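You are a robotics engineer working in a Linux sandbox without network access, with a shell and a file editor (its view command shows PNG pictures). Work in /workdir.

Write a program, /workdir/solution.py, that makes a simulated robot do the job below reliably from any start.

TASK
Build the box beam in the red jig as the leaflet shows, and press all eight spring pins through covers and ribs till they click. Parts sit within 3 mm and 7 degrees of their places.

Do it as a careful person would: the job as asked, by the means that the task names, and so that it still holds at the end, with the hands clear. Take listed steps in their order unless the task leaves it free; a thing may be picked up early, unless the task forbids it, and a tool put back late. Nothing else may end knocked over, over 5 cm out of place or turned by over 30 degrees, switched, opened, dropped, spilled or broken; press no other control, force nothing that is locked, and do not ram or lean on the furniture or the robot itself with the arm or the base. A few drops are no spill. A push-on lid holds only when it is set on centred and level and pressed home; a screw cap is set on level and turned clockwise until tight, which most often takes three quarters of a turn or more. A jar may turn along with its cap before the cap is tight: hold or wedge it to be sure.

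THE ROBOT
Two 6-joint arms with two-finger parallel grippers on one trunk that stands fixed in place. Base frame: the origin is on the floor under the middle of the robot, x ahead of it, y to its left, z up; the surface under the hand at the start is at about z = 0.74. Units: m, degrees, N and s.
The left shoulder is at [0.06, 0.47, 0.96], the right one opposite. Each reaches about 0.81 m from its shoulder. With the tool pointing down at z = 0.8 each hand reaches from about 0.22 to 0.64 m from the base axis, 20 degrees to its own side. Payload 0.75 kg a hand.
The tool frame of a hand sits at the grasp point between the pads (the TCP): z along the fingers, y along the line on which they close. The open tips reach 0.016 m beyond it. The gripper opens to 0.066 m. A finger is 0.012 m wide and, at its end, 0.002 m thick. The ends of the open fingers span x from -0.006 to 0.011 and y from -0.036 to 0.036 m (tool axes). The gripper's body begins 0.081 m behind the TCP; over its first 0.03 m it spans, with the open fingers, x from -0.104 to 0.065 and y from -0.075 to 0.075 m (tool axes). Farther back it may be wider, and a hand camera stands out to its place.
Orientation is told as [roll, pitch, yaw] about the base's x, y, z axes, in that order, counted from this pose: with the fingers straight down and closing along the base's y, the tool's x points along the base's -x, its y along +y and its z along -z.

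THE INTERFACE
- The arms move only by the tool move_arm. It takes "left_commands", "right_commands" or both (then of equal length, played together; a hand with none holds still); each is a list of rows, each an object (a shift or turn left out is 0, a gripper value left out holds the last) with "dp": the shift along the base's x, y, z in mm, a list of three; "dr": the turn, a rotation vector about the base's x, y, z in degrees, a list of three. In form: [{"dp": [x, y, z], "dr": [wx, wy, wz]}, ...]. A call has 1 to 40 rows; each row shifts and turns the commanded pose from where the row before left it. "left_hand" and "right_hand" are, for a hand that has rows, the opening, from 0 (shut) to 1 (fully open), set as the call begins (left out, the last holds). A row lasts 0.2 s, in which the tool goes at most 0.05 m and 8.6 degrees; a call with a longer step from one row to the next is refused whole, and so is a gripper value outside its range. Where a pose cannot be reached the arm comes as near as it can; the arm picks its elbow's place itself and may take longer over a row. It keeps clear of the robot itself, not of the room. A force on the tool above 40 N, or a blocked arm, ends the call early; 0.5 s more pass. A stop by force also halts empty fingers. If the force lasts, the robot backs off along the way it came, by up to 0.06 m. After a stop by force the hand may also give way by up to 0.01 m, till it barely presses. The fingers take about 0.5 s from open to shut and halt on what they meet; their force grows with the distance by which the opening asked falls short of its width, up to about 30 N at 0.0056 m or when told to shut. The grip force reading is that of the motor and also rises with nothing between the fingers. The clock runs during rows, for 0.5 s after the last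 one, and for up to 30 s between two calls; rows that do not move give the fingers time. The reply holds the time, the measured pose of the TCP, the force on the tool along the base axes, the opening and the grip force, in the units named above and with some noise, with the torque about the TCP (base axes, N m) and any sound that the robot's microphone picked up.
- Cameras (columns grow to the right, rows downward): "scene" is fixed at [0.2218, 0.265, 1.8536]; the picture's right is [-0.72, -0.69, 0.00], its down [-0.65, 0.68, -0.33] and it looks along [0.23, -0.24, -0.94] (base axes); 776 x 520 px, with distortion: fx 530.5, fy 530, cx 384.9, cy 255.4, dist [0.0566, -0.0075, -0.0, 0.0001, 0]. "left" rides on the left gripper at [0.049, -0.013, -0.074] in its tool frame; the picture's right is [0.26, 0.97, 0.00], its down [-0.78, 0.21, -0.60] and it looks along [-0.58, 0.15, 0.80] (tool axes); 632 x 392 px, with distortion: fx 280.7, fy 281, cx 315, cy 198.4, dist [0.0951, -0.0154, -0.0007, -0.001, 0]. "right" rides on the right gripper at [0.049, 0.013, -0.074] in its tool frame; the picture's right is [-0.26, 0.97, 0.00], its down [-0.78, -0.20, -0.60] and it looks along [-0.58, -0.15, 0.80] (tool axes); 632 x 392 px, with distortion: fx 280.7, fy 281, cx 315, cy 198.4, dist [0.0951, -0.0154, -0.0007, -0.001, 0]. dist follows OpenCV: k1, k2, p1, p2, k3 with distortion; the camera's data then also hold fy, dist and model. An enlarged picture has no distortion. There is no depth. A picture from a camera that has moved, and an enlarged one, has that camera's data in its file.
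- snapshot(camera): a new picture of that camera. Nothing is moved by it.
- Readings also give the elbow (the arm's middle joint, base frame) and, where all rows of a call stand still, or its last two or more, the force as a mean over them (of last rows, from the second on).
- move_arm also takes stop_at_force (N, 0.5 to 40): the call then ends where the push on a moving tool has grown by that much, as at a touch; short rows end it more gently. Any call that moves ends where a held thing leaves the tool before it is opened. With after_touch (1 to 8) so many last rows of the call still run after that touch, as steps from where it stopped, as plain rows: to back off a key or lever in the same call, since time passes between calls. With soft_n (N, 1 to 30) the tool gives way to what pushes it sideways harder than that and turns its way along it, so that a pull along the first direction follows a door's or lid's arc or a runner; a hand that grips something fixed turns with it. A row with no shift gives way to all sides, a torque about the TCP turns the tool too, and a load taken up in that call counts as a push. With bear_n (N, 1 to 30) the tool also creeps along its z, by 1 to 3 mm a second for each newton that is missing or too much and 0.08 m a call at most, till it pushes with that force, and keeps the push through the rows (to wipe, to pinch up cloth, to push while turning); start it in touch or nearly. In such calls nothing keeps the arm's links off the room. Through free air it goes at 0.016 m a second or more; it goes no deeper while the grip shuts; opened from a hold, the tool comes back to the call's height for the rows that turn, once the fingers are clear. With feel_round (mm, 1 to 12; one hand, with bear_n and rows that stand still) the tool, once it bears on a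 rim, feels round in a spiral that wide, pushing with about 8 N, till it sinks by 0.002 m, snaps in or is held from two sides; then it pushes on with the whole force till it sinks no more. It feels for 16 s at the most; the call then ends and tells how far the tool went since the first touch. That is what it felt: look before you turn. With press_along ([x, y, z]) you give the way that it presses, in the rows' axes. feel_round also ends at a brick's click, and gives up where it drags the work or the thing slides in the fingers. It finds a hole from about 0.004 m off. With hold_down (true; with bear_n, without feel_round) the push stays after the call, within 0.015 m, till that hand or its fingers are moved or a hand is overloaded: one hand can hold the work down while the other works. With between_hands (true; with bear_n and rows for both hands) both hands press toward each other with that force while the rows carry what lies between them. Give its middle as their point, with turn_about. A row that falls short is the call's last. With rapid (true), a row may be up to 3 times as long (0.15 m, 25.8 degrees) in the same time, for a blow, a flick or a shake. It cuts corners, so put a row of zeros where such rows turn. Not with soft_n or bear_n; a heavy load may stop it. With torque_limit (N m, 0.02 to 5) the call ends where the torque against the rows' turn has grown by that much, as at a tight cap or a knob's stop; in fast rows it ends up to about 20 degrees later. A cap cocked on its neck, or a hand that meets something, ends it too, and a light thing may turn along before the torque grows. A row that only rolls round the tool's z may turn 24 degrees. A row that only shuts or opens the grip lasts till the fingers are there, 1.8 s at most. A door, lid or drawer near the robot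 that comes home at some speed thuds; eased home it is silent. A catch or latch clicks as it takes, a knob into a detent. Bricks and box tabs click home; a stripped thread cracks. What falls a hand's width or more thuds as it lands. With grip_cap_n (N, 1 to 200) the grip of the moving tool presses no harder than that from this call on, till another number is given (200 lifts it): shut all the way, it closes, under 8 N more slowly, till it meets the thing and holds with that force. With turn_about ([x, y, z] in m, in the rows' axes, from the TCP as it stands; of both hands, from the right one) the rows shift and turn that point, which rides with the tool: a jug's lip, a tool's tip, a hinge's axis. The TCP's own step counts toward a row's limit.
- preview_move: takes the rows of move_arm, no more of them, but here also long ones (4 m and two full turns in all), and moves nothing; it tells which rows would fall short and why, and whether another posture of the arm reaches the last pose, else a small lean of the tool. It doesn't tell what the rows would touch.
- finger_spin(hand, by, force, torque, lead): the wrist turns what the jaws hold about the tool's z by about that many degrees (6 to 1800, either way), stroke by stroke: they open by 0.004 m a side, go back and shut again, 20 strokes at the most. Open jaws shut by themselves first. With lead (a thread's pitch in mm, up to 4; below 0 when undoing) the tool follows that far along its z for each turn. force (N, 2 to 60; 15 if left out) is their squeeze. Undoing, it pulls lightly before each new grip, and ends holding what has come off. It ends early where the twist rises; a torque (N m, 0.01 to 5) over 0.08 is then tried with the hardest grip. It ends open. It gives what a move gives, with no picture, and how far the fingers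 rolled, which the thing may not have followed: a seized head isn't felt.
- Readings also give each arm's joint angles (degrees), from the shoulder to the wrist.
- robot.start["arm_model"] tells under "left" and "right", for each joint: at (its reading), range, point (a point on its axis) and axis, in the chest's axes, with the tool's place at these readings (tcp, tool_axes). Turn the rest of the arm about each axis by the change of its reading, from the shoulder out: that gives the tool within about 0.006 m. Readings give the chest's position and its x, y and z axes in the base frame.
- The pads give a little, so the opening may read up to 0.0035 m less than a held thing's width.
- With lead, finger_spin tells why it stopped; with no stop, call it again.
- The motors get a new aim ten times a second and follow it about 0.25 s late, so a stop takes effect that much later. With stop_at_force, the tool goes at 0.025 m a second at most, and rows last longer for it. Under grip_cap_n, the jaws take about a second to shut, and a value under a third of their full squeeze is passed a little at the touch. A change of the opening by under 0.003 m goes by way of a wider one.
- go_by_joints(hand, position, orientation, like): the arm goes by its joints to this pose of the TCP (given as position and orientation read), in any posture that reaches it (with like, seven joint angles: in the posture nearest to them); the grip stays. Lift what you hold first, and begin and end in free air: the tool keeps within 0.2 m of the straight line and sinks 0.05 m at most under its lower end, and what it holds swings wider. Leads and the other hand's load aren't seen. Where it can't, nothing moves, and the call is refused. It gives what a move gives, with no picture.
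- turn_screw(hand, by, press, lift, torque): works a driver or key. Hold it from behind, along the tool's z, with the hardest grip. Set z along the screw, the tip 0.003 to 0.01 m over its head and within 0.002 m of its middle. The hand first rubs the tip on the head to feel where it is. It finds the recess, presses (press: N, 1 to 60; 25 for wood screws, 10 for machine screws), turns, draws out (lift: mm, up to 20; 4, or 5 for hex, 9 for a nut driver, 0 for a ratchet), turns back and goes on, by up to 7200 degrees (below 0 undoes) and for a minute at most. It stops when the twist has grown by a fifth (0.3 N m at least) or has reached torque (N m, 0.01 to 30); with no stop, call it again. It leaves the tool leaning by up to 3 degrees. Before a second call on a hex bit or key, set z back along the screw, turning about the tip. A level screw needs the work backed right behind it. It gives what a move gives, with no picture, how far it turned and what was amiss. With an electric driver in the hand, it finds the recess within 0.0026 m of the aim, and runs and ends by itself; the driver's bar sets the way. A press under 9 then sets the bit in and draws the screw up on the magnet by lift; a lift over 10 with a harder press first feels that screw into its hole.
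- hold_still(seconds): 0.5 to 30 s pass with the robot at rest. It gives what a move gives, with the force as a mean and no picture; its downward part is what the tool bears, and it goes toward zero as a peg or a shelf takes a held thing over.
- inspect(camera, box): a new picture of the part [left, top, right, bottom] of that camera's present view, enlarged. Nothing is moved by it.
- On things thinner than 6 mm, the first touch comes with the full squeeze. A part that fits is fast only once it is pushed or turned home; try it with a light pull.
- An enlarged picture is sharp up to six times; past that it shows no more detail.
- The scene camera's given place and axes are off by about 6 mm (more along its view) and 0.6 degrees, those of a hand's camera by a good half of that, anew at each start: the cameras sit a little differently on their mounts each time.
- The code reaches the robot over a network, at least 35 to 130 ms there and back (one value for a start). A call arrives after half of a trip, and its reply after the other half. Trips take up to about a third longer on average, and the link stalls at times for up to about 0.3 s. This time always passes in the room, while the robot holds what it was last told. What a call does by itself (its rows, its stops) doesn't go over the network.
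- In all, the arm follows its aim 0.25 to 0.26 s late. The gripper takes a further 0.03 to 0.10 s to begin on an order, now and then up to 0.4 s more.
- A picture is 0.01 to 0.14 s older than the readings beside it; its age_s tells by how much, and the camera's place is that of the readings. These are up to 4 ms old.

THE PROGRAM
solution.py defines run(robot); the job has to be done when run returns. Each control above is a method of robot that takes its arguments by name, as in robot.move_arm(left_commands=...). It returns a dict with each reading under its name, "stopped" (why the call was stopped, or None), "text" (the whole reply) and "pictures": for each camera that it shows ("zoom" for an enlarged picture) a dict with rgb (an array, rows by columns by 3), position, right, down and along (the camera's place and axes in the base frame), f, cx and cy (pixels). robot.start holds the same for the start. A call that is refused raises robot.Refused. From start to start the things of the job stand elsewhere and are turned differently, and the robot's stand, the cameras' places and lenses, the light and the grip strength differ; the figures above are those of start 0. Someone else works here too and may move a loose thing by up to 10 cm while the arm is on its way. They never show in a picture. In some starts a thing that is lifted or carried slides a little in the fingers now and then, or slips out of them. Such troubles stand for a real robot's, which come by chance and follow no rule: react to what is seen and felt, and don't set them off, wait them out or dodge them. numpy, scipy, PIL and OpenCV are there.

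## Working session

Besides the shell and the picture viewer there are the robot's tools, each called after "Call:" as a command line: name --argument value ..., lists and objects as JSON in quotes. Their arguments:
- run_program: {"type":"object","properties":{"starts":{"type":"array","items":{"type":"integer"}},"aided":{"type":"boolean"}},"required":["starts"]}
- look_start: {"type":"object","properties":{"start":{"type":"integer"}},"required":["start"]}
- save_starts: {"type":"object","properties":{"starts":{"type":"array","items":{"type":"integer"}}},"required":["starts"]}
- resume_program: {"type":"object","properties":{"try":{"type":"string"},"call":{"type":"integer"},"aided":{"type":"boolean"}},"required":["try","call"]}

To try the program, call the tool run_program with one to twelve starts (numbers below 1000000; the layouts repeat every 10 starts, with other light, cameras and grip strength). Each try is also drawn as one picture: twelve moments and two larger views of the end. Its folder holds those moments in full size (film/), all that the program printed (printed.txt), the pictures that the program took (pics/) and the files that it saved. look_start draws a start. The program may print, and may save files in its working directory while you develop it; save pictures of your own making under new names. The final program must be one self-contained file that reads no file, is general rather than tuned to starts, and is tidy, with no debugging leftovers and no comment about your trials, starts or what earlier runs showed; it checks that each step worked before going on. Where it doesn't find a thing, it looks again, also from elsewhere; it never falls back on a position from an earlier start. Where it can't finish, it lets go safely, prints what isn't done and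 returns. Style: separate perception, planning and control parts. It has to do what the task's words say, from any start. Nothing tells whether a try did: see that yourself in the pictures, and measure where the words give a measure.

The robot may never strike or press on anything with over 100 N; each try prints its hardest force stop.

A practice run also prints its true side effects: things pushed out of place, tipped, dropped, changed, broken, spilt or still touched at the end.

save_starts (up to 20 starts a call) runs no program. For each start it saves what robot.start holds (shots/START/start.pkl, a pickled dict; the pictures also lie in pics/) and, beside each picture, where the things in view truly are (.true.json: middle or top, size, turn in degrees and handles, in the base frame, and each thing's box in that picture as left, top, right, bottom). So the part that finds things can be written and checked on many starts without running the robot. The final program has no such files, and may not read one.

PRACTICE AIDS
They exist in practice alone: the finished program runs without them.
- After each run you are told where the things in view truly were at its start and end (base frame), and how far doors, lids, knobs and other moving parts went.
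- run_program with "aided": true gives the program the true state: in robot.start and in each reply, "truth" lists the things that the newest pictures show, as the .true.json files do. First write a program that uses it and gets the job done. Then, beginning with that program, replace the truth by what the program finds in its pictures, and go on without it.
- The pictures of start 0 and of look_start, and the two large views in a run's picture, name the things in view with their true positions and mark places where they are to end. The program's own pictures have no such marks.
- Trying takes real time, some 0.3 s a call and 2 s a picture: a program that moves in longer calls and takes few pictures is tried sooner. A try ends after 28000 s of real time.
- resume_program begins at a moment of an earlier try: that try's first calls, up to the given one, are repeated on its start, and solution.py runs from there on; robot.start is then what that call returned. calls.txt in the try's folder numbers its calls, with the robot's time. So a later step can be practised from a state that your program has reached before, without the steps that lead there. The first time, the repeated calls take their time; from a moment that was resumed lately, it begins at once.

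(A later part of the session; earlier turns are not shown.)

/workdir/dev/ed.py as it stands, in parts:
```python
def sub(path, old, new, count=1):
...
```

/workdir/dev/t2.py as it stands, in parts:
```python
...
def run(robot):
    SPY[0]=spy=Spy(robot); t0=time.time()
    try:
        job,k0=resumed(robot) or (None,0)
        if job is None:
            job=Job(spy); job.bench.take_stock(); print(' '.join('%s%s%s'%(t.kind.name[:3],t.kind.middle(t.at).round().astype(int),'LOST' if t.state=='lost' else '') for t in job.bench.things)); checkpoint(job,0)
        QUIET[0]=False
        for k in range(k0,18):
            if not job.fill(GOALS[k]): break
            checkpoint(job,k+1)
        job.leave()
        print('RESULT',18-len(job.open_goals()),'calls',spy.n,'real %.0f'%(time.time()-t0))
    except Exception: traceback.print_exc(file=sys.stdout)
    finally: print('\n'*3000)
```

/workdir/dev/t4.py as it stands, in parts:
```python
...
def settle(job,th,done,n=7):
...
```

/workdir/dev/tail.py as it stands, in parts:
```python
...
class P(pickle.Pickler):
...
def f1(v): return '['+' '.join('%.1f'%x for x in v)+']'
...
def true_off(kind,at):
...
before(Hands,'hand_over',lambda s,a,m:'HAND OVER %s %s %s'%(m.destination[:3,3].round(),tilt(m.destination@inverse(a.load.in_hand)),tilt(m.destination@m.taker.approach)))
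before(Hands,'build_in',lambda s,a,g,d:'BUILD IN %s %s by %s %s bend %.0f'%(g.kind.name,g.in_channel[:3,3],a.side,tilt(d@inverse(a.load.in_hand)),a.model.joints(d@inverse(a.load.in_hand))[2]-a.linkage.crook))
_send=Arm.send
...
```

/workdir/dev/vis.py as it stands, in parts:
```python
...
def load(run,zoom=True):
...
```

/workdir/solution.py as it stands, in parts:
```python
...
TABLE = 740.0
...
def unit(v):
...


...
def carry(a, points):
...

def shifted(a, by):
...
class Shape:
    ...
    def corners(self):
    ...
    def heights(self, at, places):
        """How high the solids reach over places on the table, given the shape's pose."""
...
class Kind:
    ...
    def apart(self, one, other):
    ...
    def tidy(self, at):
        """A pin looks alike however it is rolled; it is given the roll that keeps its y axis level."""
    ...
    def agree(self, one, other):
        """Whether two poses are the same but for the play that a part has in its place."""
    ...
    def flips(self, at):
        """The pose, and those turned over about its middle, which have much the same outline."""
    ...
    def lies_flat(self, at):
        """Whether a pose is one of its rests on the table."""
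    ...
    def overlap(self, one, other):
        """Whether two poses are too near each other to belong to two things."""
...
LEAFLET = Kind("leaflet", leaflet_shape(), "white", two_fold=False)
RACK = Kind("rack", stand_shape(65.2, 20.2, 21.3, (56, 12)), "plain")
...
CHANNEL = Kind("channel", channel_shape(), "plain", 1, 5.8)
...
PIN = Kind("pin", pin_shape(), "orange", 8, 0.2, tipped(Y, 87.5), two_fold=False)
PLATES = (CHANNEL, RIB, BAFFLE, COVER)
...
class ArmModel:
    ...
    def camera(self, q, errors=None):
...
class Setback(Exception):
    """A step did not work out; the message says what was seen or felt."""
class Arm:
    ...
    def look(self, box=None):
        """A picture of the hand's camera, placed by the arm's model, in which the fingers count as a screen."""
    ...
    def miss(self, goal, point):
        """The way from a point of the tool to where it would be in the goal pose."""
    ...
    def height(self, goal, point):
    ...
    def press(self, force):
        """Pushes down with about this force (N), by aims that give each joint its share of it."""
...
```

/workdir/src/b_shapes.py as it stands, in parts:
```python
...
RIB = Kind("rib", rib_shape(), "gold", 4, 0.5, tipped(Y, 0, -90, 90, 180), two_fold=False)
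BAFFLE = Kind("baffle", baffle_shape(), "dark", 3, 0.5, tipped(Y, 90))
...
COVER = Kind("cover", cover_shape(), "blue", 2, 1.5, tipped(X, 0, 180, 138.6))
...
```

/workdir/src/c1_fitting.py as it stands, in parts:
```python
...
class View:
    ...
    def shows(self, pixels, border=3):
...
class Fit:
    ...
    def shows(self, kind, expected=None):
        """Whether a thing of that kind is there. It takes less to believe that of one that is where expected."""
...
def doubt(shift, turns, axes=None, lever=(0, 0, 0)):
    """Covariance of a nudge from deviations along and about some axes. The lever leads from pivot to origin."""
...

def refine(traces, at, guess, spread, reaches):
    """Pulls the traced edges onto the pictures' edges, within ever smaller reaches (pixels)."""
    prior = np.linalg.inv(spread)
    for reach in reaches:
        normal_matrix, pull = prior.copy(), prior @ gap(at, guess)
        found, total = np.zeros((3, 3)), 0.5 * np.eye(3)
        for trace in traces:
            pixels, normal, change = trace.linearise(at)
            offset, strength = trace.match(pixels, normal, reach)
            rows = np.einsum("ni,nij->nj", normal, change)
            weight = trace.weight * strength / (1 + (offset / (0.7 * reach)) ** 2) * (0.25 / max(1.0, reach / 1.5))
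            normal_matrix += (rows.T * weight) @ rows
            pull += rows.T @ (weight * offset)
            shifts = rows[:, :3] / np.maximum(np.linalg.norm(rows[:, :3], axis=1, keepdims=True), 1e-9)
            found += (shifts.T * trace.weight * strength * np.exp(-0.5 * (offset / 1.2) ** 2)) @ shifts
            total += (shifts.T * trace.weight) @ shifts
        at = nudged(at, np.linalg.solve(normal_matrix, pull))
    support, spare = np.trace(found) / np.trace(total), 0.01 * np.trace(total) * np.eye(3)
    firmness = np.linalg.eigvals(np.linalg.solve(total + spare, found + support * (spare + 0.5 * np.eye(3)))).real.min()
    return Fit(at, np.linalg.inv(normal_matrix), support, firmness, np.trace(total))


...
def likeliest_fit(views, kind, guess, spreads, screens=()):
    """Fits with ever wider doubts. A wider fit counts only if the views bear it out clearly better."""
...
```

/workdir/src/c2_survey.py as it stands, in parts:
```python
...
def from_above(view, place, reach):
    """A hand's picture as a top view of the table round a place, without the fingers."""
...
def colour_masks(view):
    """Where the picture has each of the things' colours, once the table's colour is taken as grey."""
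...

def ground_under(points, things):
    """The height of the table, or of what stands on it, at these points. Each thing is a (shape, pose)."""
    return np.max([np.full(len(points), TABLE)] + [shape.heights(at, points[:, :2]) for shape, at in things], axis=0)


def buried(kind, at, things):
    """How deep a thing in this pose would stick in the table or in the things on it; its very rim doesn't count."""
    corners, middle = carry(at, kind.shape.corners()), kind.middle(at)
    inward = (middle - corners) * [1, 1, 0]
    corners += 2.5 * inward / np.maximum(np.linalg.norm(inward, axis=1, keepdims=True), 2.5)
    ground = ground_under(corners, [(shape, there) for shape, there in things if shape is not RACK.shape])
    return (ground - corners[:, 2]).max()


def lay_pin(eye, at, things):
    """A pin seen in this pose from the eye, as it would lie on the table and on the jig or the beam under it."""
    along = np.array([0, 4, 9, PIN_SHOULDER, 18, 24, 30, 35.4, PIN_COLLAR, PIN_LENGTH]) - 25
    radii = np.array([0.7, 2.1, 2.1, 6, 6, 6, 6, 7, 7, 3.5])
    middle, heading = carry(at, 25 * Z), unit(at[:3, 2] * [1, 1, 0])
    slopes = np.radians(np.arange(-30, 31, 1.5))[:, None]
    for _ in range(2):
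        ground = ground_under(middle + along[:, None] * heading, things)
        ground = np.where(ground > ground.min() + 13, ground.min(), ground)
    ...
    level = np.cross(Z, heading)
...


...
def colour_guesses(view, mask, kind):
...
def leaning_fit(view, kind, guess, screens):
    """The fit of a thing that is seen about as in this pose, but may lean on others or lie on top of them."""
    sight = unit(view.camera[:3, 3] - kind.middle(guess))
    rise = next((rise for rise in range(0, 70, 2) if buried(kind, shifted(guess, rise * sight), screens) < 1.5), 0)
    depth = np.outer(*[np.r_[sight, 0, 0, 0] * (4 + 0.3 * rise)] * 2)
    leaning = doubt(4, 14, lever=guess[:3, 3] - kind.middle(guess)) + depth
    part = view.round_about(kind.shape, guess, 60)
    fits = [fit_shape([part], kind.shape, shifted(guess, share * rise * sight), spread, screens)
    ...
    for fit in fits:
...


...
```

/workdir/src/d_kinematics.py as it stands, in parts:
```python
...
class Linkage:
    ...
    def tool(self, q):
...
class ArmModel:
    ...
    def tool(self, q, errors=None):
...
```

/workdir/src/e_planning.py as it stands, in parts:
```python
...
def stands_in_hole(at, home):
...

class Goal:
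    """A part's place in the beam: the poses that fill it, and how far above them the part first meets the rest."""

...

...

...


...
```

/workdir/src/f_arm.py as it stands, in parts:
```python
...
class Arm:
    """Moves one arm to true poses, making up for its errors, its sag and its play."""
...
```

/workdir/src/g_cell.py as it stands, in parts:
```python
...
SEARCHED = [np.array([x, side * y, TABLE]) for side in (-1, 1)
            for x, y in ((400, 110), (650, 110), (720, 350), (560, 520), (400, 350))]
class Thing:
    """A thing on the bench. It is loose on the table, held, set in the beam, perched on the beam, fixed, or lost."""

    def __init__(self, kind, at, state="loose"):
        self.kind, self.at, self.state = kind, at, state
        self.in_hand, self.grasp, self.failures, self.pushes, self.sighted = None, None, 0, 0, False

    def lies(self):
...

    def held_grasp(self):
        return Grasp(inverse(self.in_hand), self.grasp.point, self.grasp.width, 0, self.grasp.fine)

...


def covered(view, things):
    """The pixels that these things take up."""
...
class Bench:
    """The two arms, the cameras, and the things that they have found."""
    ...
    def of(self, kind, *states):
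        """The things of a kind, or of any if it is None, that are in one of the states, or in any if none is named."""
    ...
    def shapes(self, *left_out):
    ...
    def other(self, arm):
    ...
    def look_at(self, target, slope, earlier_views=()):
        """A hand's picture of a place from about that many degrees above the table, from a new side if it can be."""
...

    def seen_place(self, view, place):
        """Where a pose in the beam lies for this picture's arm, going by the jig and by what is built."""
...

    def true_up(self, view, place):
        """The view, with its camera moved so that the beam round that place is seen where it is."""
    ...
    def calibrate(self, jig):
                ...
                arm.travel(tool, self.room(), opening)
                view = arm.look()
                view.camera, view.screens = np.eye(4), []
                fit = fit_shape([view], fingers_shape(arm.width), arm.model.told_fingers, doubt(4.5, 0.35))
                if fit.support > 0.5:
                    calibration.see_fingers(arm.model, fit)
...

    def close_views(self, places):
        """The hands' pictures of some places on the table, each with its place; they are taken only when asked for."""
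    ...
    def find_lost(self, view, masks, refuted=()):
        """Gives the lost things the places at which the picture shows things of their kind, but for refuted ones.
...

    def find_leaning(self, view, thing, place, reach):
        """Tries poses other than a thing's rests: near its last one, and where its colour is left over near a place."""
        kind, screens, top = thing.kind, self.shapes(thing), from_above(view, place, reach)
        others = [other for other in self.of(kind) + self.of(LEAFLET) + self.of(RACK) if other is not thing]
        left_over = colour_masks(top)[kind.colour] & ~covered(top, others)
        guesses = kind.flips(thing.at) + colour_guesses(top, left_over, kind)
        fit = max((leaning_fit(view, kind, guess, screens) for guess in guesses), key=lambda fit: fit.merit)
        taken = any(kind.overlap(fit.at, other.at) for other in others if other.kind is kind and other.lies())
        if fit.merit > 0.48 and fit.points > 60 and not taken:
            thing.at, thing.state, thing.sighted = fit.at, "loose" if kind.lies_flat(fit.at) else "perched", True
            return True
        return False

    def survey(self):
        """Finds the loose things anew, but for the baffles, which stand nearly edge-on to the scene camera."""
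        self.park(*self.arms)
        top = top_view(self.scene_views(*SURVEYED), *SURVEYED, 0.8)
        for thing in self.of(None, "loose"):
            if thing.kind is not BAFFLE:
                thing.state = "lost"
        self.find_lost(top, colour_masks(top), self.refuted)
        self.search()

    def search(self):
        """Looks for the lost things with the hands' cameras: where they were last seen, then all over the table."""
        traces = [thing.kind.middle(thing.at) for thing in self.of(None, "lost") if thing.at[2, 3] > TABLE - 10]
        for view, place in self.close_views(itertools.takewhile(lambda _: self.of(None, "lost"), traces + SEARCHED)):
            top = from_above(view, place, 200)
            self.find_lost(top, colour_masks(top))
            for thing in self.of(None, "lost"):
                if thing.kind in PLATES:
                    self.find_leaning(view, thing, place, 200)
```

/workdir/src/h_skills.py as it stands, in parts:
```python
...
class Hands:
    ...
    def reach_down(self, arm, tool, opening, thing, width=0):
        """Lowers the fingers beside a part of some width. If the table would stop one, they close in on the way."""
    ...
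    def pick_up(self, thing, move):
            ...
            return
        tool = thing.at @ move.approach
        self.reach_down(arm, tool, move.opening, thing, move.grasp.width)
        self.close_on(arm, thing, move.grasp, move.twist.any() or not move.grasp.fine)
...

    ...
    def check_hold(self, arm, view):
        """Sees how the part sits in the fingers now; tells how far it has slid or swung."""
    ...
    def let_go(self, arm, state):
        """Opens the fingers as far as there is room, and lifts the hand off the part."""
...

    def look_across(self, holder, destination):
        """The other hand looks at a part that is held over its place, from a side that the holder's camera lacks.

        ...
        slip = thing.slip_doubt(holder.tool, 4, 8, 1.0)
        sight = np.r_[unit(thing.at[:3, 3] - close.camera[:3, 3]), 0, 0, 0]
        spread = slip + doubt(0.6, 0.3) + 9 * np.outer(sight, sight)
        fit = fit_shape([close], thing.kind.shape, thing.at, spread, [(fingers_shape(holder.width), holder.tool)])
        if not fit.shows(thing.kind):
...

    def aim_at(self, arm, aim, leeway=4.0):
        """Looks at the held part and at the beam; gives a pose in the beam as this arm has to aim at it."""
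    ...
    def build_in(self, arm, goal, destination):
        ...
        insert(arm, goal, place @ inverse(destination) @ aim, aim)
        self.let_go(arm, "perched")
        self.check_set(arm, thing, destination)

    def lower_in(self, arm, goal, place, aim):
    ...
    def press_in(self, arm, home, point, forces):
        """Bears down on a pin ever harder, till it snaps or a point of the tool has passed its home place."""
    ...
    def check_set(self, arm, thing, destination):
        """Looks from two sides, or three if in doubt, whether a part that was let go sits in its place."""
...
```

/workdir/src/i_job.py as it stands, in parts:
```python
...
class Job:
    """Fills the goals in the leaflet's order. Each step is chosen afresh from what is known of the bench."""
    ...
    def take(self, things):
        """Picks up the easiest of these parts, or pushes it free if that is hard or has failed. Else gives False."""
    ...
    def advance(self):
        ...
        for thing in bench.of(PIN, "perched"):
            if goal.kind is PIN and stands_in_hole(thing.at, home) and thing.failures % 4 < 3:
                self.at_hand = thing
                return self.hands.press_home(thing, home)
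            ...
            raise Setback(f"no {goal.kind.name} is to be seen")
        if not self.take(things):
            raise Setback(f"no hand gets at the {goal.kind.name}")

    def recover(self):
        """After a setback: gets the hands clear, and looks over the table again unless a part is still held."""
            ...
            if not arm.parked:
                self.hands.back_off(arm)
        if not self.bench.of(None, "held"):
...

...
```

```bash
cd /workdir && wc -l solution.py && python3 dev/build.py && ls runs | tail -5 && sed -n '/def plug_in/,$p' src/h_skills.py && cat dev/brief.sh dev/part.sh dev/ck.py
```

```text
5 solution.py
2783 lines
044_start70
044_start71
044_start74
044_start77
045_start71
    def plug_in(self, arm, goal, place, aim):
        """Probes for the hole with the pin's tip, then presses the pin in."""
        thing, surface = arm.load, goal.rise
        for offset in PIN_PROBES[:7 + 6 * (thing.failures > 1)]:
            arm.line_up(shifted(place, offset) @ inverse(thing.in_hand), thing.in_hand[:3, 3], goal.rise + 4, 0.8)
            place = self.aim_at(arm, aim)
            probe, tip = shifted(place, offset) @ inverse(thing.in_hand), thing.in_hand[:3, 3]
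            arm.step_to(probe, tip, goal.rise + 1)
            arm.step_to(probe, tip, goal.rise - 3, free=False)
            arm.press(4)
            surface = max(surface, arm.height(probe, tip))
            if arm.height(probe, tip) < surface - 2.7:
                self.aim_at(arm, aim)
                return self.press_in(arm, probe, tip, (8, 11, 14, 17))
        raise Setback("the pin doesn't find its hole")

    def press_in(self, arm, home, point, forces):
        """Bears down on a pin ever harder, till it snaps or a point of the tool has passed its home place."""
        begin = arm.miss(home, point)
        for force in forces:
            if "snap" in arm.sounds or arm.height(home, point) < -2:
                break
            if np.linalg.norm((arm.miss(home, point) - begin)[:2]) > 4:
                raise Setback("the pin slides aside")
            arm.press(force)
        arm.press(0)

    def press_home(self, thing, destination):
        """Pinches the plunger of a pin that stands in its hole, and bears down on its collar."""
        bench = self.bench
        move = pressing_move([arm.model for arm in bench.arms], destination, bench.room(thing))
        if move is None:
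            raise Setback("no hand gets at the standing pin")
        arm, standing = bench.summon(move.side), thing.at[2, 3] - destination[2, 3]
        above = shifted(destination @ move.approach, (standing + 10) * Z)
        arm.travel(stand_off(arm.model, above, arm.carried(move.opening), bench.room(), 25), bench.room(), move.opening)
        home = bench.seen_place(arm.look(), destination) @ move.approach
        point = carry(inverse(move.approach), move.grasp.point)
        arm.line_up(home, point, standing + 10, 1.2)
        arm.lower(home, point, (standing + 5, standing + 1.5), 3, "the fingers don't get down beside the plunger")
        arm.sounds = []
        arm.grip(0)
        try:
            self.press_in(arm, home, point, (8, 11, 14, 17, 20, 24))
        finally:
            arm.grip(move.opening)
        self.withdraw(arm)
        self.check_set(arm, thing, destination)

    def check_set(self, arm, thing, destination):
        """Looks from two sides, or three if in doubt, whether a part that was let go sits in its place."""
        bench, kind = self.bench, thing.kind
        snapped, spreads = kind is PIN and "snap" in arm.sounds, [doubt(0.6, 0.8), doubt(3, 5), doubt(8, 15)]
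        views = [] if snapped else [bench.true_up(arm.look(), destination)]
        for _ in range(0 if snapped else 2):
            view = bench.look_at(kind.middle(destination), 45, views)
            views += [bench.true_up(view, destination)] if view else []
            fit = likeliest_fit(views, kind, destination, spreads, bench.shapes(thing))
            if fit.shows(kind) and kind.agree(fit.at, destination):
                break
        if snapped or fit.shows(kind) and kind.agree(fit.at, destination):
            thing.at, thing.state = fit.at if kind is CHANNEL else destination, "set"
        elif fit.shows(kind):
            thing.at = fit.at
            raise Setback(f"the {kind.name} isn't home")
        else:
            thing.state = "lost"
            raise Setback(f"the {kind.name} is not seen in its place")
#!/bin/bash
# brief.sh [run]: setbacks and results
cd /workdir/runs; d=${1:-$(ls -d [0-9]* | tail -1)}; for x in ${d%%_*}*; do echo "## $x"; awk '/^=== checkpoint/{g=$6} /^!!|^RESULT|^DISCARD|^PUSH|^PRESS HOME|^SEARCH|thud|Error|^  File/{print "g" g, $0}' $x/printed.txt | sed 's/  */ /g; s/\[ /[/g; s/; the commanded.*//; s/(the readings.*//' | cut -c1-170; done
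#!/bin/bash
# part.sh run from to : log lines between two call numbers
awk -v a=$2 -v b=$3 '{ if (match($0,/\[[0-9]+\] /) && RSTART<6) n=substr($0,RSTART+1,RLENGTH-3)+0; if (n>=a && n<=b && NF) print }' /workdir/runs/$1/printed.txt | sed 's/  */ /g; s/\[ /[/g; s/-0\.0/0/g; s/ 0\.0/ 0/g' | cut -c1-${4:-170}
from vis import *
exec(open('/workdir/dev/tail.py').read())
SPY[0]=object()
def ck(path): return U(open('/workdir/runs/'+path,'rb')).load()[0]
def fits(run):
    f=open('/workdir/runs/%s/fits.pkl'%run,'rb'); out=[]
    while True:
        try: n,who,name,vs,shape,guess,spread,screens,at=U(f).load()
        except EOFError: return out
        views=[]
        for png,fo,mid,cam,scr in vs:
            v=View(dict(f=fo,cx=mid[0],cy=mid[1],rgb=cv2.imdecode(png,1)),cam); v.screens=scr; views.append(v)
        out.append(dict(n=n,who=who,name=name,view=v,views=views,shape=shape,guess=guess,spread=spread,screens=screens,at=at))
```

```bash
cd /workdir && for d in runs/04[0-3]_*; do echo "$d snaps $(grep -c 'heard.*snap' $d/printed.txt) result $(grep RESULT $d/printed.txt | cut -c1-10) presshome $(grep -c 'PRESS HOME' $d/printed.txt) aside $(grep -c '!!.*aside' $d/printed.txt)"; done; grep -h heard runs/04[0-3]_*/printed.txt | sed 's/.*heard/heard/' | sed 's/[0-9.]\+/N/g' | sort | uniq -c | sort -rn | head; python3 - <<'E'
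import glob,re
# force at which snap came, and sideways drift during the presses
import collections
C=collections.Counter()
for p in sorted(glob.glob('/workdir/runs/04[0-3]_*/printed.txt')):
    L=open(p).read().splitlines(); cur=None
    for i,l in enumerate(L):
        if l.startswith(('BUILD IN pin','PRESS HOME')): cur=dict(what=l[:60],pr=[],snap=None)
        elif l.startswith(('PICK','===','PUSH','SURVEY')) and cur:
            pr=[x for x in cur['pr'] if x[0]>=4]
            if pr:
                import numpy as np
                last4=max([k for k,x in enumerate(pr) if x[0]==4],default=0)
                d=[np.round(np.array(x[1])-pr[last4][1],1) for x in pr[last4:]]
                side=max(np.hypot(*x[:2]) for x in d)
                C[cur['snap']]+=1
                if cur['snap'] is None or side>3: print(p[14:25],cur['what'],'snap',cur['snap'],[(x[0],list(y)) for x,y in zip(pr[last4:],d)][1:].__repr__().replace('np.float64',''))
            cur=None
        elif cur is not None:
            m=re.search(r'press (\d+) at \[(.*?)\]',l)
            if m:
                cur['pr'].append((int(m[1]),[float(x) for x in m[2].split()]))
                if cur['snap']=='next': cur['snap']=int(m[1])
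            if 'heard' in l and 'snap' in l: cur['snap']='next'
print(C)
E
```

```text
runs/040_start44 snaps 0 result RESULT 8 c presshome 0 aside 0
runs/040_start45 snaps 8 result RESULT 18  presshome 0 aside 0
runs/040_start47 snaps 0 result RESULT 9 c presshome 0 aside 0
runs/040_start49 snaps 8 result RESULT 18  presshome 0 aside 0
runs/041_start50 snaps 7 result RESULT 17  presshome 0 aside 0
runs/041_start53 snaps 8 result RESULT 18  presshome 0 aside 0
runs/041_start54 snaps 8 result RESULT 18  presshome 0 aside 0
runs/041_start57 snaps 8 result RESULT 18  presshome 0 aside 0
runs/042_start60 snaps 8 result RESULT 18  presshome 1 aside 0
runs/042_start61 snaps 8 result RESULT 18  presshome 2 aside 0
runs/042_start62 snaps 8 result RESULT 18  presshome 0 aside 0
runs/042_start66 snaps 8 result RESULT 18  presshome 0 aside 0
runs/043_start63 snaps 8 result RESULT 18  presshome 0 aside 1
runs/043_start65 snaps 8 result RESULT 18  presshome 0 aside 0
runs/043_start68 snaps 8 result RESULT 18  presshome 0 aside 0
runs/043_start69 snaps 8 result RESULT 18  presshome 0 aside 0
    111 heard: snap
040_start45 BUILD IN pin [34.  16.5 30.3] by right t53L bend 34 snap 14 [(8, [(-1.6), (-0.7), (-4.1)]), (11, [(-2.7), (-1.2), (-7.3)]), (14, [(-2.9), (-1.2), (-8.7)])]
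040_start49 BUILD IN pin [94.  16.5 30.3] by left t48L bend 70 snap 17 [(8, [(-1.2), (0.3), (-2.8)]), (11, [(-2.2), (-0.1), (-4.8)]), (14, [(-3.7), (-1.0), (-8.6)]), (17, [(-4.3), (-0.3), (-13.7)])]
041_start50 BUILD IN pin [ 94.  -16.5  30.3] by left t48L bend 81 snap 14 [(8, [(-1.6), (0.0), (-3.2)]), (11, [(-2.3), (0.1), (-5.1)]), (14, [(-3.2), (0.4), (-9.5)])]
041_start54 BUILD IN pin [ 94.  -16.5  30.3] by left t48L bend 55 snap 14 [(8, [(-1.3), (0.7), (-2.3)]), (11, [(-1.9), (0.8), (-4.7)]), (14, [(-2.7), (1.6), (-9.1)])]
042_start60 BUILD IN pin [ 94.  -16.5  30.3] by left t47L bend 82 snap None [(8, [(-2.3), (0.0), (-2.6)]), (11, [(-3.6), (0.3), (-4.5)]), (14, [(-4.4), (0.4), (-7.7)]), (17, [(-4.3), (0.5), (-8.0)])]
042_start60 BUILD IN pin [ 34.  -16.5  30.3] by left t50L bend 73 snap 14 [(8, [(-1.0), (0.3), (-3.4)]), (11, [(-1.5), (0.8), (-5.9)]), (14, [(-2.7), (1.6), (-10.2)])]
042_start60 BUILD IN pin [34.  16.5 30.3] by left t47L bend 77 snap 14 [(8, [(-1.5), (0.2), (-3.4)]), (11, [(-2.3), (0.5), (-5.4)]), (14, [(-3.6), (0.6), (-9.6)])]
042_start60 BUILD IN pin [-94.   16.5  30.3] by left t48L bend 52 snap 14 [(8, [(-1.5), (0.2), (-2.9)]), (11, [(-1.6), (0.9), (-5.5)]), (14, [(-2.8), (1.6), (-10.3)])]
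042_start61 BUILD IN pin [34.  16.5 30.3] by right t56L bend 49 snap None [(8, [(-0.9), (-0.4), (-3.1)]), (11, [(-1.9), (-1.1), (-4.6)]), (14, [(-4.0), (-0.5), (-10.8)])]
042_start61 BUILD IN pin [-34.  -16.5  30.3] by right t48L bend 62 snap None [(8, [(-1.2), (-0.6), (-3.9)]), (11, [(-1.9), (-1.2), (-5.9)]), (14, [(-2.1), (-1.9), (-10.8)])]
042_start61 BUILD IN pin [-94.   16.5  30.3] by right t58H bend 67 snap 14 [(8, [(-0.4), (-0.2), (-2.4)]), (11, [(-0.9), (-0.3), (-4.2)]), (14, [(-3.0), (-0.5), (-11.2)])]
043_start63 BUILD IN pin [ 94.  -16.5  30.3] by left t48L bend 73 snap 14 [(8, [(-1.4), (0.9), (-3.4)]), (11, [(-2.9), (1.5), (-5.8)]), (14, [(-3.2), (1.9), (-9.0)])]
043_start63 BUILD IN pin [94.  16.5 30.3] by left t47L bend 77 snap 14 [(8, [(-2.1), (0.3), (-2.6)]), (11, [(-2.6), (0.3), (-4.7)]), (14, [(-4.4), (0.4), (-8.6)])]
043_start69 BUILD IN pin [ 34.  -16.5  30.3] by left t46H bend 54 snap 14 [(8, [(-2.2), (0.8), (-3.8)]), (11, [(-3.3), (1.1), (-5.9)]), (14, [(-3.4), (2.2), (-9.3)])]
Counter({14: 89, 11: 16, 17: 6, None: 3})
```

```bash
cd /workdir && cp -r src /tmp/src_044 && python3 - <<'E'
import sys; sys.path.insert(0,'dev')
from ed import sub
H='src/h_skills.py'
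sub(H,'''                self.aim_at(arm, aim)
                return self.press_in(arm, probe, tip, (8, 11, 14, 17))
        raise Setback("the pin doesn't find its hole")
''','''                self.aim_at(arm, aim)
                break
        else:
            raise Setback("the pin doesn't find its hole")
        try:
            self.press_in(arm, probe, tip, (8, 11, 14, 17))
        except Setback:
            if not self.may_have_locked(arm, place):
                raise

    def may_have_locked(self, arm, place):
        """Whether the held pin may be so deep in its hole that lifting it would pull the beam apart."""
        try:
            self.check_hold(arm, arm.look())
        except Setback:
            return True
        return "snap" in arm.sounds or sunk(arm.load.at, place)
''')
sub(H,'''        for force in forces:
            if "snap" in arm.sounds or arm.height(home, point) < -2:
                break
            if np.linalg.norm((arm.miss(home, point) - begin)[:2]) > 4:
                raise Setback("the pin slides aside")
            arm.press(force)
        arm.press(0)
''','''        try:
            for force in forces:
                if "snap" in arm.sounds or arm.height(home, point) < -2:
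                    break
                if np.linalg.norm((arm.miss(home, point) - begin)[:2]) > 2 + force / 5:
                    raise Setback("the pin slides aside")
                arm.press(force)
        finally:
            arm.press(0)
''')
sub(H,'''        self.let_go(arm, "perched")
        self.check_set(arm, thing, destination)
''','''        self.let_go(arm, "perched")
        self.check_set(arm, thing, destination, by_sight=thing.kind is not PIN)
''')
sub(H,'''        view = arm.look()
        if self.check_hold(arm, view) > 5:
            return
        place, aim,''','''        view, thing.haunts[1:] = arm.look(), [destination]
        if self.check_hold(arm, view) > 5:
            return
        place, aim,''')
sub(H,'''        tool = thing.at @ move.approach
        self.reach_down(arm, tool, move.opening,''','''        tool, thing.haunts = thing.at @ move.approach, [thing.at]
        self.reach_down(arm, tool, move.opening,''')
s=open(H).read(); i=s.index('    def check_set(')
open(H,'w').write(s[:i]+'''    def check_set(self, arm, thing, destination, by_sight=True):
        """Looks from two sides, or three if in doubt, whether a part that was let go sits in its place.

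        A pin that has snapped is home. A silent one that only looks home is pressed once more before it counts.
        """
        bench, kind = self.bench, thing.kind
        if kind is PIN and "snap" in arm.sounds:
            thing.at, thing.state = destination, "set"
            return
        views, spreads = [bench.true_up(arm.look(), destination)], [doubt(0.6, 0.8), doubt(3, 5), doubt(8, 15)]
        for _ in range(2):
            view = bench.look_at(kind.middle(destination), 45, views)
            views += [bench.true_up(view, destination)] if view else []
            fit = likeliest_fit(views, kind, destination, spreads, bench.shapes(thing))
            if fit.shows(kind) and kind.agree(fit.at, destination):
                break
        if not fit.shows(kind):
            thing.state = "lost"
            raise Setback(f"the {kind.name} is not seen in its place")
        if not (by_sight and kind.agree(fit.at, destination)):
            thing.at = fit.at
            raise Setback(f"the {kind.name} isn't home")
        thing.at, thing.state = fit.at if kind is CHANNEL else destination, "set"
''')
sub('src/e_planning.py','''class Goal:''','''def sunk(at, home):
    """Whether a pin is deeper in its hole than it gets without being pressed."""
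    return np.linalg.norm((at - home)[:2, 3]) < 6 and at[2, 3] - home[2, 3] < 5.5


class Goal:''')
J='src/i_job.py'
sub(J,'''            if goal.kind is PIN and stands_in_hole(thing.at, home) and thing.failures % 4 < 3:
''','''            if goal.kind is PIN and (sunk(thing.at, home) or stands_in_hole(thing.at, home) and thing.failures % 4 < 3):
''')
sub(J,'''        if not self.take(things):
            raise''','''        if not self.take(things):
            for thing in things:
                bench.refute(thing)
            raise''')
sub(H,'''            thing.state = "lost"
            bench.refuted.append((thing.kind, thing.at))
''','''            bench.refute(thing)
''')
G='src/g_cell.py'
sub(G,'''    """A thing on the bench. It is loose on the table, held, set in the beam, perched on the beam, fixed, or lost."""
''','''    """A thing on the bench. It is loose on the table, held, set in the beam, perched on something, fixed, or lost.

    Its haunts are the poses that it may fall into if it slips: where it was taken from, and where it was going.
    """
''')
sub(G,'''        self.in_hand, self.grasp, self.failures, self.pushes, self.sighted = None, None, 0, 0, False
''','''        self.in_hand, self.grasp, self.haunts = None, None, []
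        self.failures, self.pushes, self.sighted = 0, 0, False
''')
sub(G,'''    def seen_place(self''','''    def refute(self, thing):
        """Gives a thing up for lost; only a hand's camera may find it in the same place again."""
        thing.state = "lost"
        self.refuted.append((thing.kind, thing.at))

    def seen_place(self''')
s=open(G).read(); i=s.index('    def find_leaning('); j=s.index('    def survey(')
s=s[:i]+'''    def find_leaning(self, view, thing, place, reach):
        """Tries poses other than a thing's rests: its haunts, near its last pose, and where its colour is left over."""
        kind, screens = thing.kind, self.shapes(thing)
        others = [other for other in self.of(kind) + self.of(LEAFLET) + self.of(RACK) if other is not thing]
        fits = [likeliest_fit([view], kind, at, [doubt(1, 1.5), doubt(4, 6)], screens) for at in thing.haunts]
        if kind in PLATES:
            top = from_above(view, place, reach)
            left_over = colour_masks(top)[kind.colour] & ~covered(top, others)
            guesses = kind.flips(thing.at) + [shifted(thing.at, buried(kind, thing.at, screens) * Z)]
            fits += [leaning_fit(view, kind, guess, screens) for guess in guesses + colour_guesses(top, left_over, kind)]
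        taken = [other.at for other in others if other.kind is kind and other.lies()]
        fits = [fit for fit in fits if fit.points > 60 and not any(kind.overlap(fit.at, at) for at in taken)]
        fit = max(fits, key=lambda fit: fit.merit, default=None)
        if fit and fit.merit > 0.48:
            thing.settle(fit.at)
            return True
        return False

    def confirm(self, thing, first):
        """A thing in an odd pose is easily mistaken. Tells whether a look from another side bears the first one out."""
        kind, middle = thing.kind, thing.kind.middle(thing.at)
        second = self.look_at(middle, 50, [first])
        if second is None:
            return True
        depth = np.outer(*[np.r_[unit(middle - first.camera[:3, 3]), 0, 0, 0]] * 2)
        spreads = [doubt(2, yaw, lever=thing.at[:3, 3] - middle) + far ** 2 * depth for yaw, far in ((3, 3), (8, 10))]
        fit = likeliest_fit([second], kind, thing.at, spreads, self.shapes(thing))
        if fit.shows(kind):
            thing.settle(fit.at)
        return fit.shows(kind)

'''+s[j:]
i=s.index('    def search(')
s=s[:i]+'''    def search(self):
        """Looks for the lost things with the hands' cameras: where they may have fallen, then all over the table."""
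        traces = [thing.kind.middle(at) for thing in self.of(None, "lost") for at in [thing.at] + thing.haunts]
        places = [trace for trace in traces if trace[2] > TABLE - 10] + SEARCHED
        for view, place in self.close_views(itertools.takewhile(lambda _: self.of(None, "lost"), places)):
            top = from_above(view, place, 200)
            self.find_lost(top, colour_masks(top))
            for thing in self.of(None, "lost"):
                trace = thing.at
                if self.find_leaning(view, thing, place, 200) and not self.confirm(thing, view):
                    thing.at, thing.state = trace, "lost"
'''
open(G,'w').write(s)
sub(G,'''    def held_grasp(self):''','''    def settle(self, at):
        """Takes a pose that a hand's camera has found."""
        self.at, self.state, self.sighted = self.kind.tidy(at), "loose" if self.kind.lies_flat(at) else "perched", True

    def held_grasp(self):''')
C='src/c2_survey.py'
s=open(C).read(); i=s.index('def ground_under('); j=s.index('def lay_pin(')
s=s[:i]+'''def ground_under(points, things):
    """The height of the table, or of what stands on it, at these points. Each thing is a (shape, pose)."""
    ground = np.full(len(points), TABLE)
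    for shape, at in things:
        outline = carry(at, shape.corners())[:, :2]
        over = ((points[:, :2] > outline.min(0)) & (points[:, :2] < outline.max(0))).all(1)
        if over.any():
            ground[over] = np.maximum(ground[over], shape.heights(at, points[over, :2]))
    return ground


def buried(kind, at, things):
    """How deep a thing in this pose would stick in the table or in the things on it; its very rim doesn't count."""
    ridges = kind.shape.ridges()
    inner = np.maximum(np.ptp(ridges, axis=0) / 2 - 2.5, 0)
    points = carry(at, ridges.clip(kind.centre - inner, kind.centre + inner))
    ground = ground_under(points, [(shape, there) for shape, there in things if shape is not RACK.shape])
    return (ground - carry(at, ridges)[:, 2]).max()


'''+s[j:]
open(C,'w').write(s)
sub(C,'''    rise = next((rise for rise in range(0, 70, 2) if buried(kind, shifted(guess, rise * sight), screens) < 1.5), 0)
''','''    rise = 0
    while rise < 90 and (depth := buried(kind, shifted(guess, rise * sight), screens)) > 1.5:
        rise += min(depth, 5)
''')
sub(C,'''    depth = np.outer(*[np.r_[sight, 0, 0, 0] * (4 + 0.3 * rise)] * 2)
    leaning = doubt(4, 14, lever=guess[:3, 3] - kind.middle(guess)) + depth
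''','''    leaning = doubt(4, 14, lever=guess[:3, 3] - kind.middle(guess)) + doubt_along(sight, 4 + 0.3 * rise)
''')
sub('src/c1_fitting.py','''def refine(''','''def doubt_along(direction, shift):
    return np.outer(*[np.r_[shift * unit(direction), 0, 0, 0]] * 2)


def refine(''')
sub(G,'''        depth = np.outer(*[np.r_[unit(middle - first.camera[:3, 3]), 0, 0, 0]] * 2)
        spreads = [doubt(2, yaw, lever=thing.at[:3, 3] - middle) + far ** 2 * depth for yaw, far in ((3, 3), (8, 10))]
''','''        spreads = [doubt(2, turns, lever=thing.at[:3, 3] - middle) + doubt_along(middle - first.camera[:3, 3], depth)
                   for turns, depth in ((3, 3), (8, 10))]
''')
sub(H,'''        sight = np.r_[unit(thing.at[:3, 3] - close.camera[:3, 3]), 0, 0, 0]
        spread = slip + doubt(0.6, 0.3) + 9 * np.outer(sight, sight)
''','''        spread = slip + doubt(0.6, 0.3) + doubt_along(thing.at[:3, 3] - close.camera[:3, 3], 3)
''')
E
python3 dev/build.py; python3 --version; awk 'length>120' solution.py; cat dev/vis.py | head -30; cat dev/offline.py | head -60
```

```text
2852 lines
Python 3.13.15
            fits += [leaning_fit(view, kind, guess, screens) for guess in guesses + colour_guesses(top, left_over, kind)]
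import sys,pickle,time,glob
sys.path[:0]=['/workdir/dev']
exec(''.join(open(p).read() for p in sorted(glob.glob('/workdir/src/*.py'))))
from mont import montage
np.set_printoptions(precision=2,suppress=True,linewidth=170)
def overlay(view,items,scale=1,img=None):
    im=cv2.resize(view.rgb[:,:,::-1],None,fx=scale,fy=scale,interpolation=cv2.INTER_CUBIC).copy() if img is None else img
    for shape,at,*rest in items:
        t=Trace(view,shape,at,rest[0] if rest else (),count=2000)
        if not len(t.points): continue
        px,n,_=t.linearise(at); off,st=t.match(px,n,1.5)
        for p,o,s in zip(px,off,st):
            c=(0,255,0) if s>0.3 and abs(o)<1.3 else (0,0,255)
            q=((p+0.5)*scale-0.5).round().astype(int); im[q[1],q[0]]=c
            if scale>1: im[q[1]:q[1]+2,q[0]:q[0]+2]=c
    return im
def load(run,zoom=True):
    L=pickle.load(open(f'/workdir/runs/{run}/log.pkl','rb'))
    return [l for l in L if l[0]=='pic' and (not zoom or 'dist' not in l[3])]
from vis import *
def bench(k,run='016'):
    o=pickle.load(open(f'/workdir/runs/{run}_start{k}/log.pkl','rb'))
    class R: start=o['start']
    b=Bench(R)
    for a,e,f in zip(b.arms,o['errors'],o['fingers']): a.model.errors=e; a.model.fingers=f
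    rgb,f,m,cam,seen=o['top']; top=View(dict(rgb=rgb,f=f,cx=m[0],cy=m[1]),cam); top.seen=seen
    b.first_survey(top,o['jig'])
    return b,top,o
KINDS={k.name:k for k in (JIG,LEAFLET,RACK,PIN_STAND,CHANNEL,RIB,BAFFLE,COVER,PIN)}
def quick(k,run='016'):
    o=pickle.load(open(f'/workdir/runs/{run}_start{k}/log.pkl','rb'))
    class R: start=o['start']
    b=Bench(R)
    for a,e,f in zip(b.arms,o['errors'],o['fingers']): a.model.errors=e; a.model.fingers=f
    T,b.table_edge=pickle.load(open(f'/workdir/dev/things{k}.pkl','rb'))
    b.things=[Thing(KINDS[n],at,s) for n,at,s in T]
    return b
```

```bash
cd /workdir && python3 - <<'E'
import sys; sys.path.insert(0,'dev')
from ed import sub
sub('src/g_cell.py','''            guesses = kind.flips(thing.at) + [shifted(thing.at, buried(kind, thing.at, screens) * Z)]
            fits += [leaning_fit(view, kind, guess, screens) for guess in guesses + colour_guesses(top, left_over, kind)]
''','''            fallen = shifted(thing.at, buried(kind, thing.at, screens) * Z)
            guesses = kind.flips(thing.at) + [fallen] + colour_guesses(top, left_over, kind)
            fits += [leaning_fit(view, kind, guess, screens) for guess in guesses]
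''')
E
cat > dev/t3.py <<'E'
# deliberate drops, to test the recovery (use after tail.py, t2.py)
SETBACKS_PER_GOAL=8
CH=dict(goal=-1,plan=None,rng=None,todo=0)
DROPS={CHANNEL:0.5,RIB:1,BAFFLE:1,COVER:1,PIN:0.8}
_fill=Job.fill
def fill(s,goal):
    if CH['rng'] is None: CH['rng']=np.random.default_rng(int(os.getcwd().split('start')[-1])+int(os.getcwd().split('/')[-1][:3]))
    r=CH['rng']; CH['kind']=goal.kind
    CH['plan']=(r.choice(['lift','travel','lineup'],p=[0.1,0.7,0.2]),r.uniform(0.3,1.0)) if r.random()<DROPS[goal.kind] else None
    return _fill(s,goal)
Job.fill=fill
_send2=Arm.send
def send(s,commands,*a,**k):
    names=[f.name for f in traceback.extract_stack(limit=9)]
    phase=None
    if s.load and CH['plan'] and s.load.kind is CH['kind'] and 'sweep' in names and 'back_off' not in names:
        phase='lift' if 'pick_up' in names else 'lineup' if 'line_up' in names else 'travel' if 'travel' in names and 'build_in' in names and 'look_across' not in names else None
    if phase and phase==CH['plan'][0]:
        n=max(1,int(len(commands)*CH['plan'][1])); CH['plan']=None
        _send2(s,commands[:n],*a,**k)
        print('DROP %s %s at %s'%(s.load.kind.name,phase,f1(s.load.kind.middle(s.tool@s.load.in_hand))))
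        _send2(s,[s.command]*4,min(s.width+14,66)); _send2(s,[shifted(s.command,25*Z)]); _send2(s,[s.command]*2,0)
        s.command,s.aim,s.astray=s.read,s.q,True
        raise Setback('dropped on purpose')
    return _send2(s,commands,*a,**k)
Arm.send=send
_settle=Thing.settle
def settle(s,at):
    _settle(s,at); print('   [%d] settle %s %s %s up %s%s'%(SPY[0].n,s.kind.name,s.state,f1(s.kind.middle(at)),f1(at[2,:3]),true_off(s.kind,at)))
Thing.settle=settle
_fl=Bench.find_leaning
def fl(s,view,thing,place,reach):
    P(open('lean.pkl','ab')).dump((SPY[0].n,(cv2.imencode('.jpg',view.rgb,[1,97])[1],view.f,view.middle,view.camera,view.screens),s.things,s.things.index(thing),place,reach,SPY[0].truth))
    return _fl(s,view,thing,place,reach)
Bench.find_leaning=fl
trace(Bench,'confirm',lambda s,r,th,v:'   [%d] CONFIRM %s %s'%(SPY[0].n,th.kind.name,r))
E
sed -i "s/^        job.leave()/        job.leave(); job.bench.scene_views(*SURVEYED)[0]/" dev/t2.py; sed -i "s/; job.bench.scene_views(\*SURVEYED)\[0\]//" dev/t2.py
cat > dev/drops.sh <<'E'
#!/bin/bash
cd /workdir/runs; for x in $1*; do echo "## $x"; awk '/^=== checkpoint/{g=$6} /^DROP/{print "g" g, $0; d=1} /^!!|^RESULT|^DISCARD|^PUSH|^PRESS HOME|^SEARCH|CONFIRM|settle|Error|^  File/{if ($0 !~ /on purpose/) print "   ", $0}' $x/printed.txt | sed 's/  */ /g; s/\[ /[/g; s/; the commanded.*//; s/(the readings.*//' | cut -c1-150; done
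E
chmod +x dev/drops.sh; python3 dev/build.py dev/tail.py dev/t2.py dev/t3.py && cd /tmp && python3 -c "
import sys; sys.path.insert(0,'/workdir'); import solution"
```

```text
3022 lines
```

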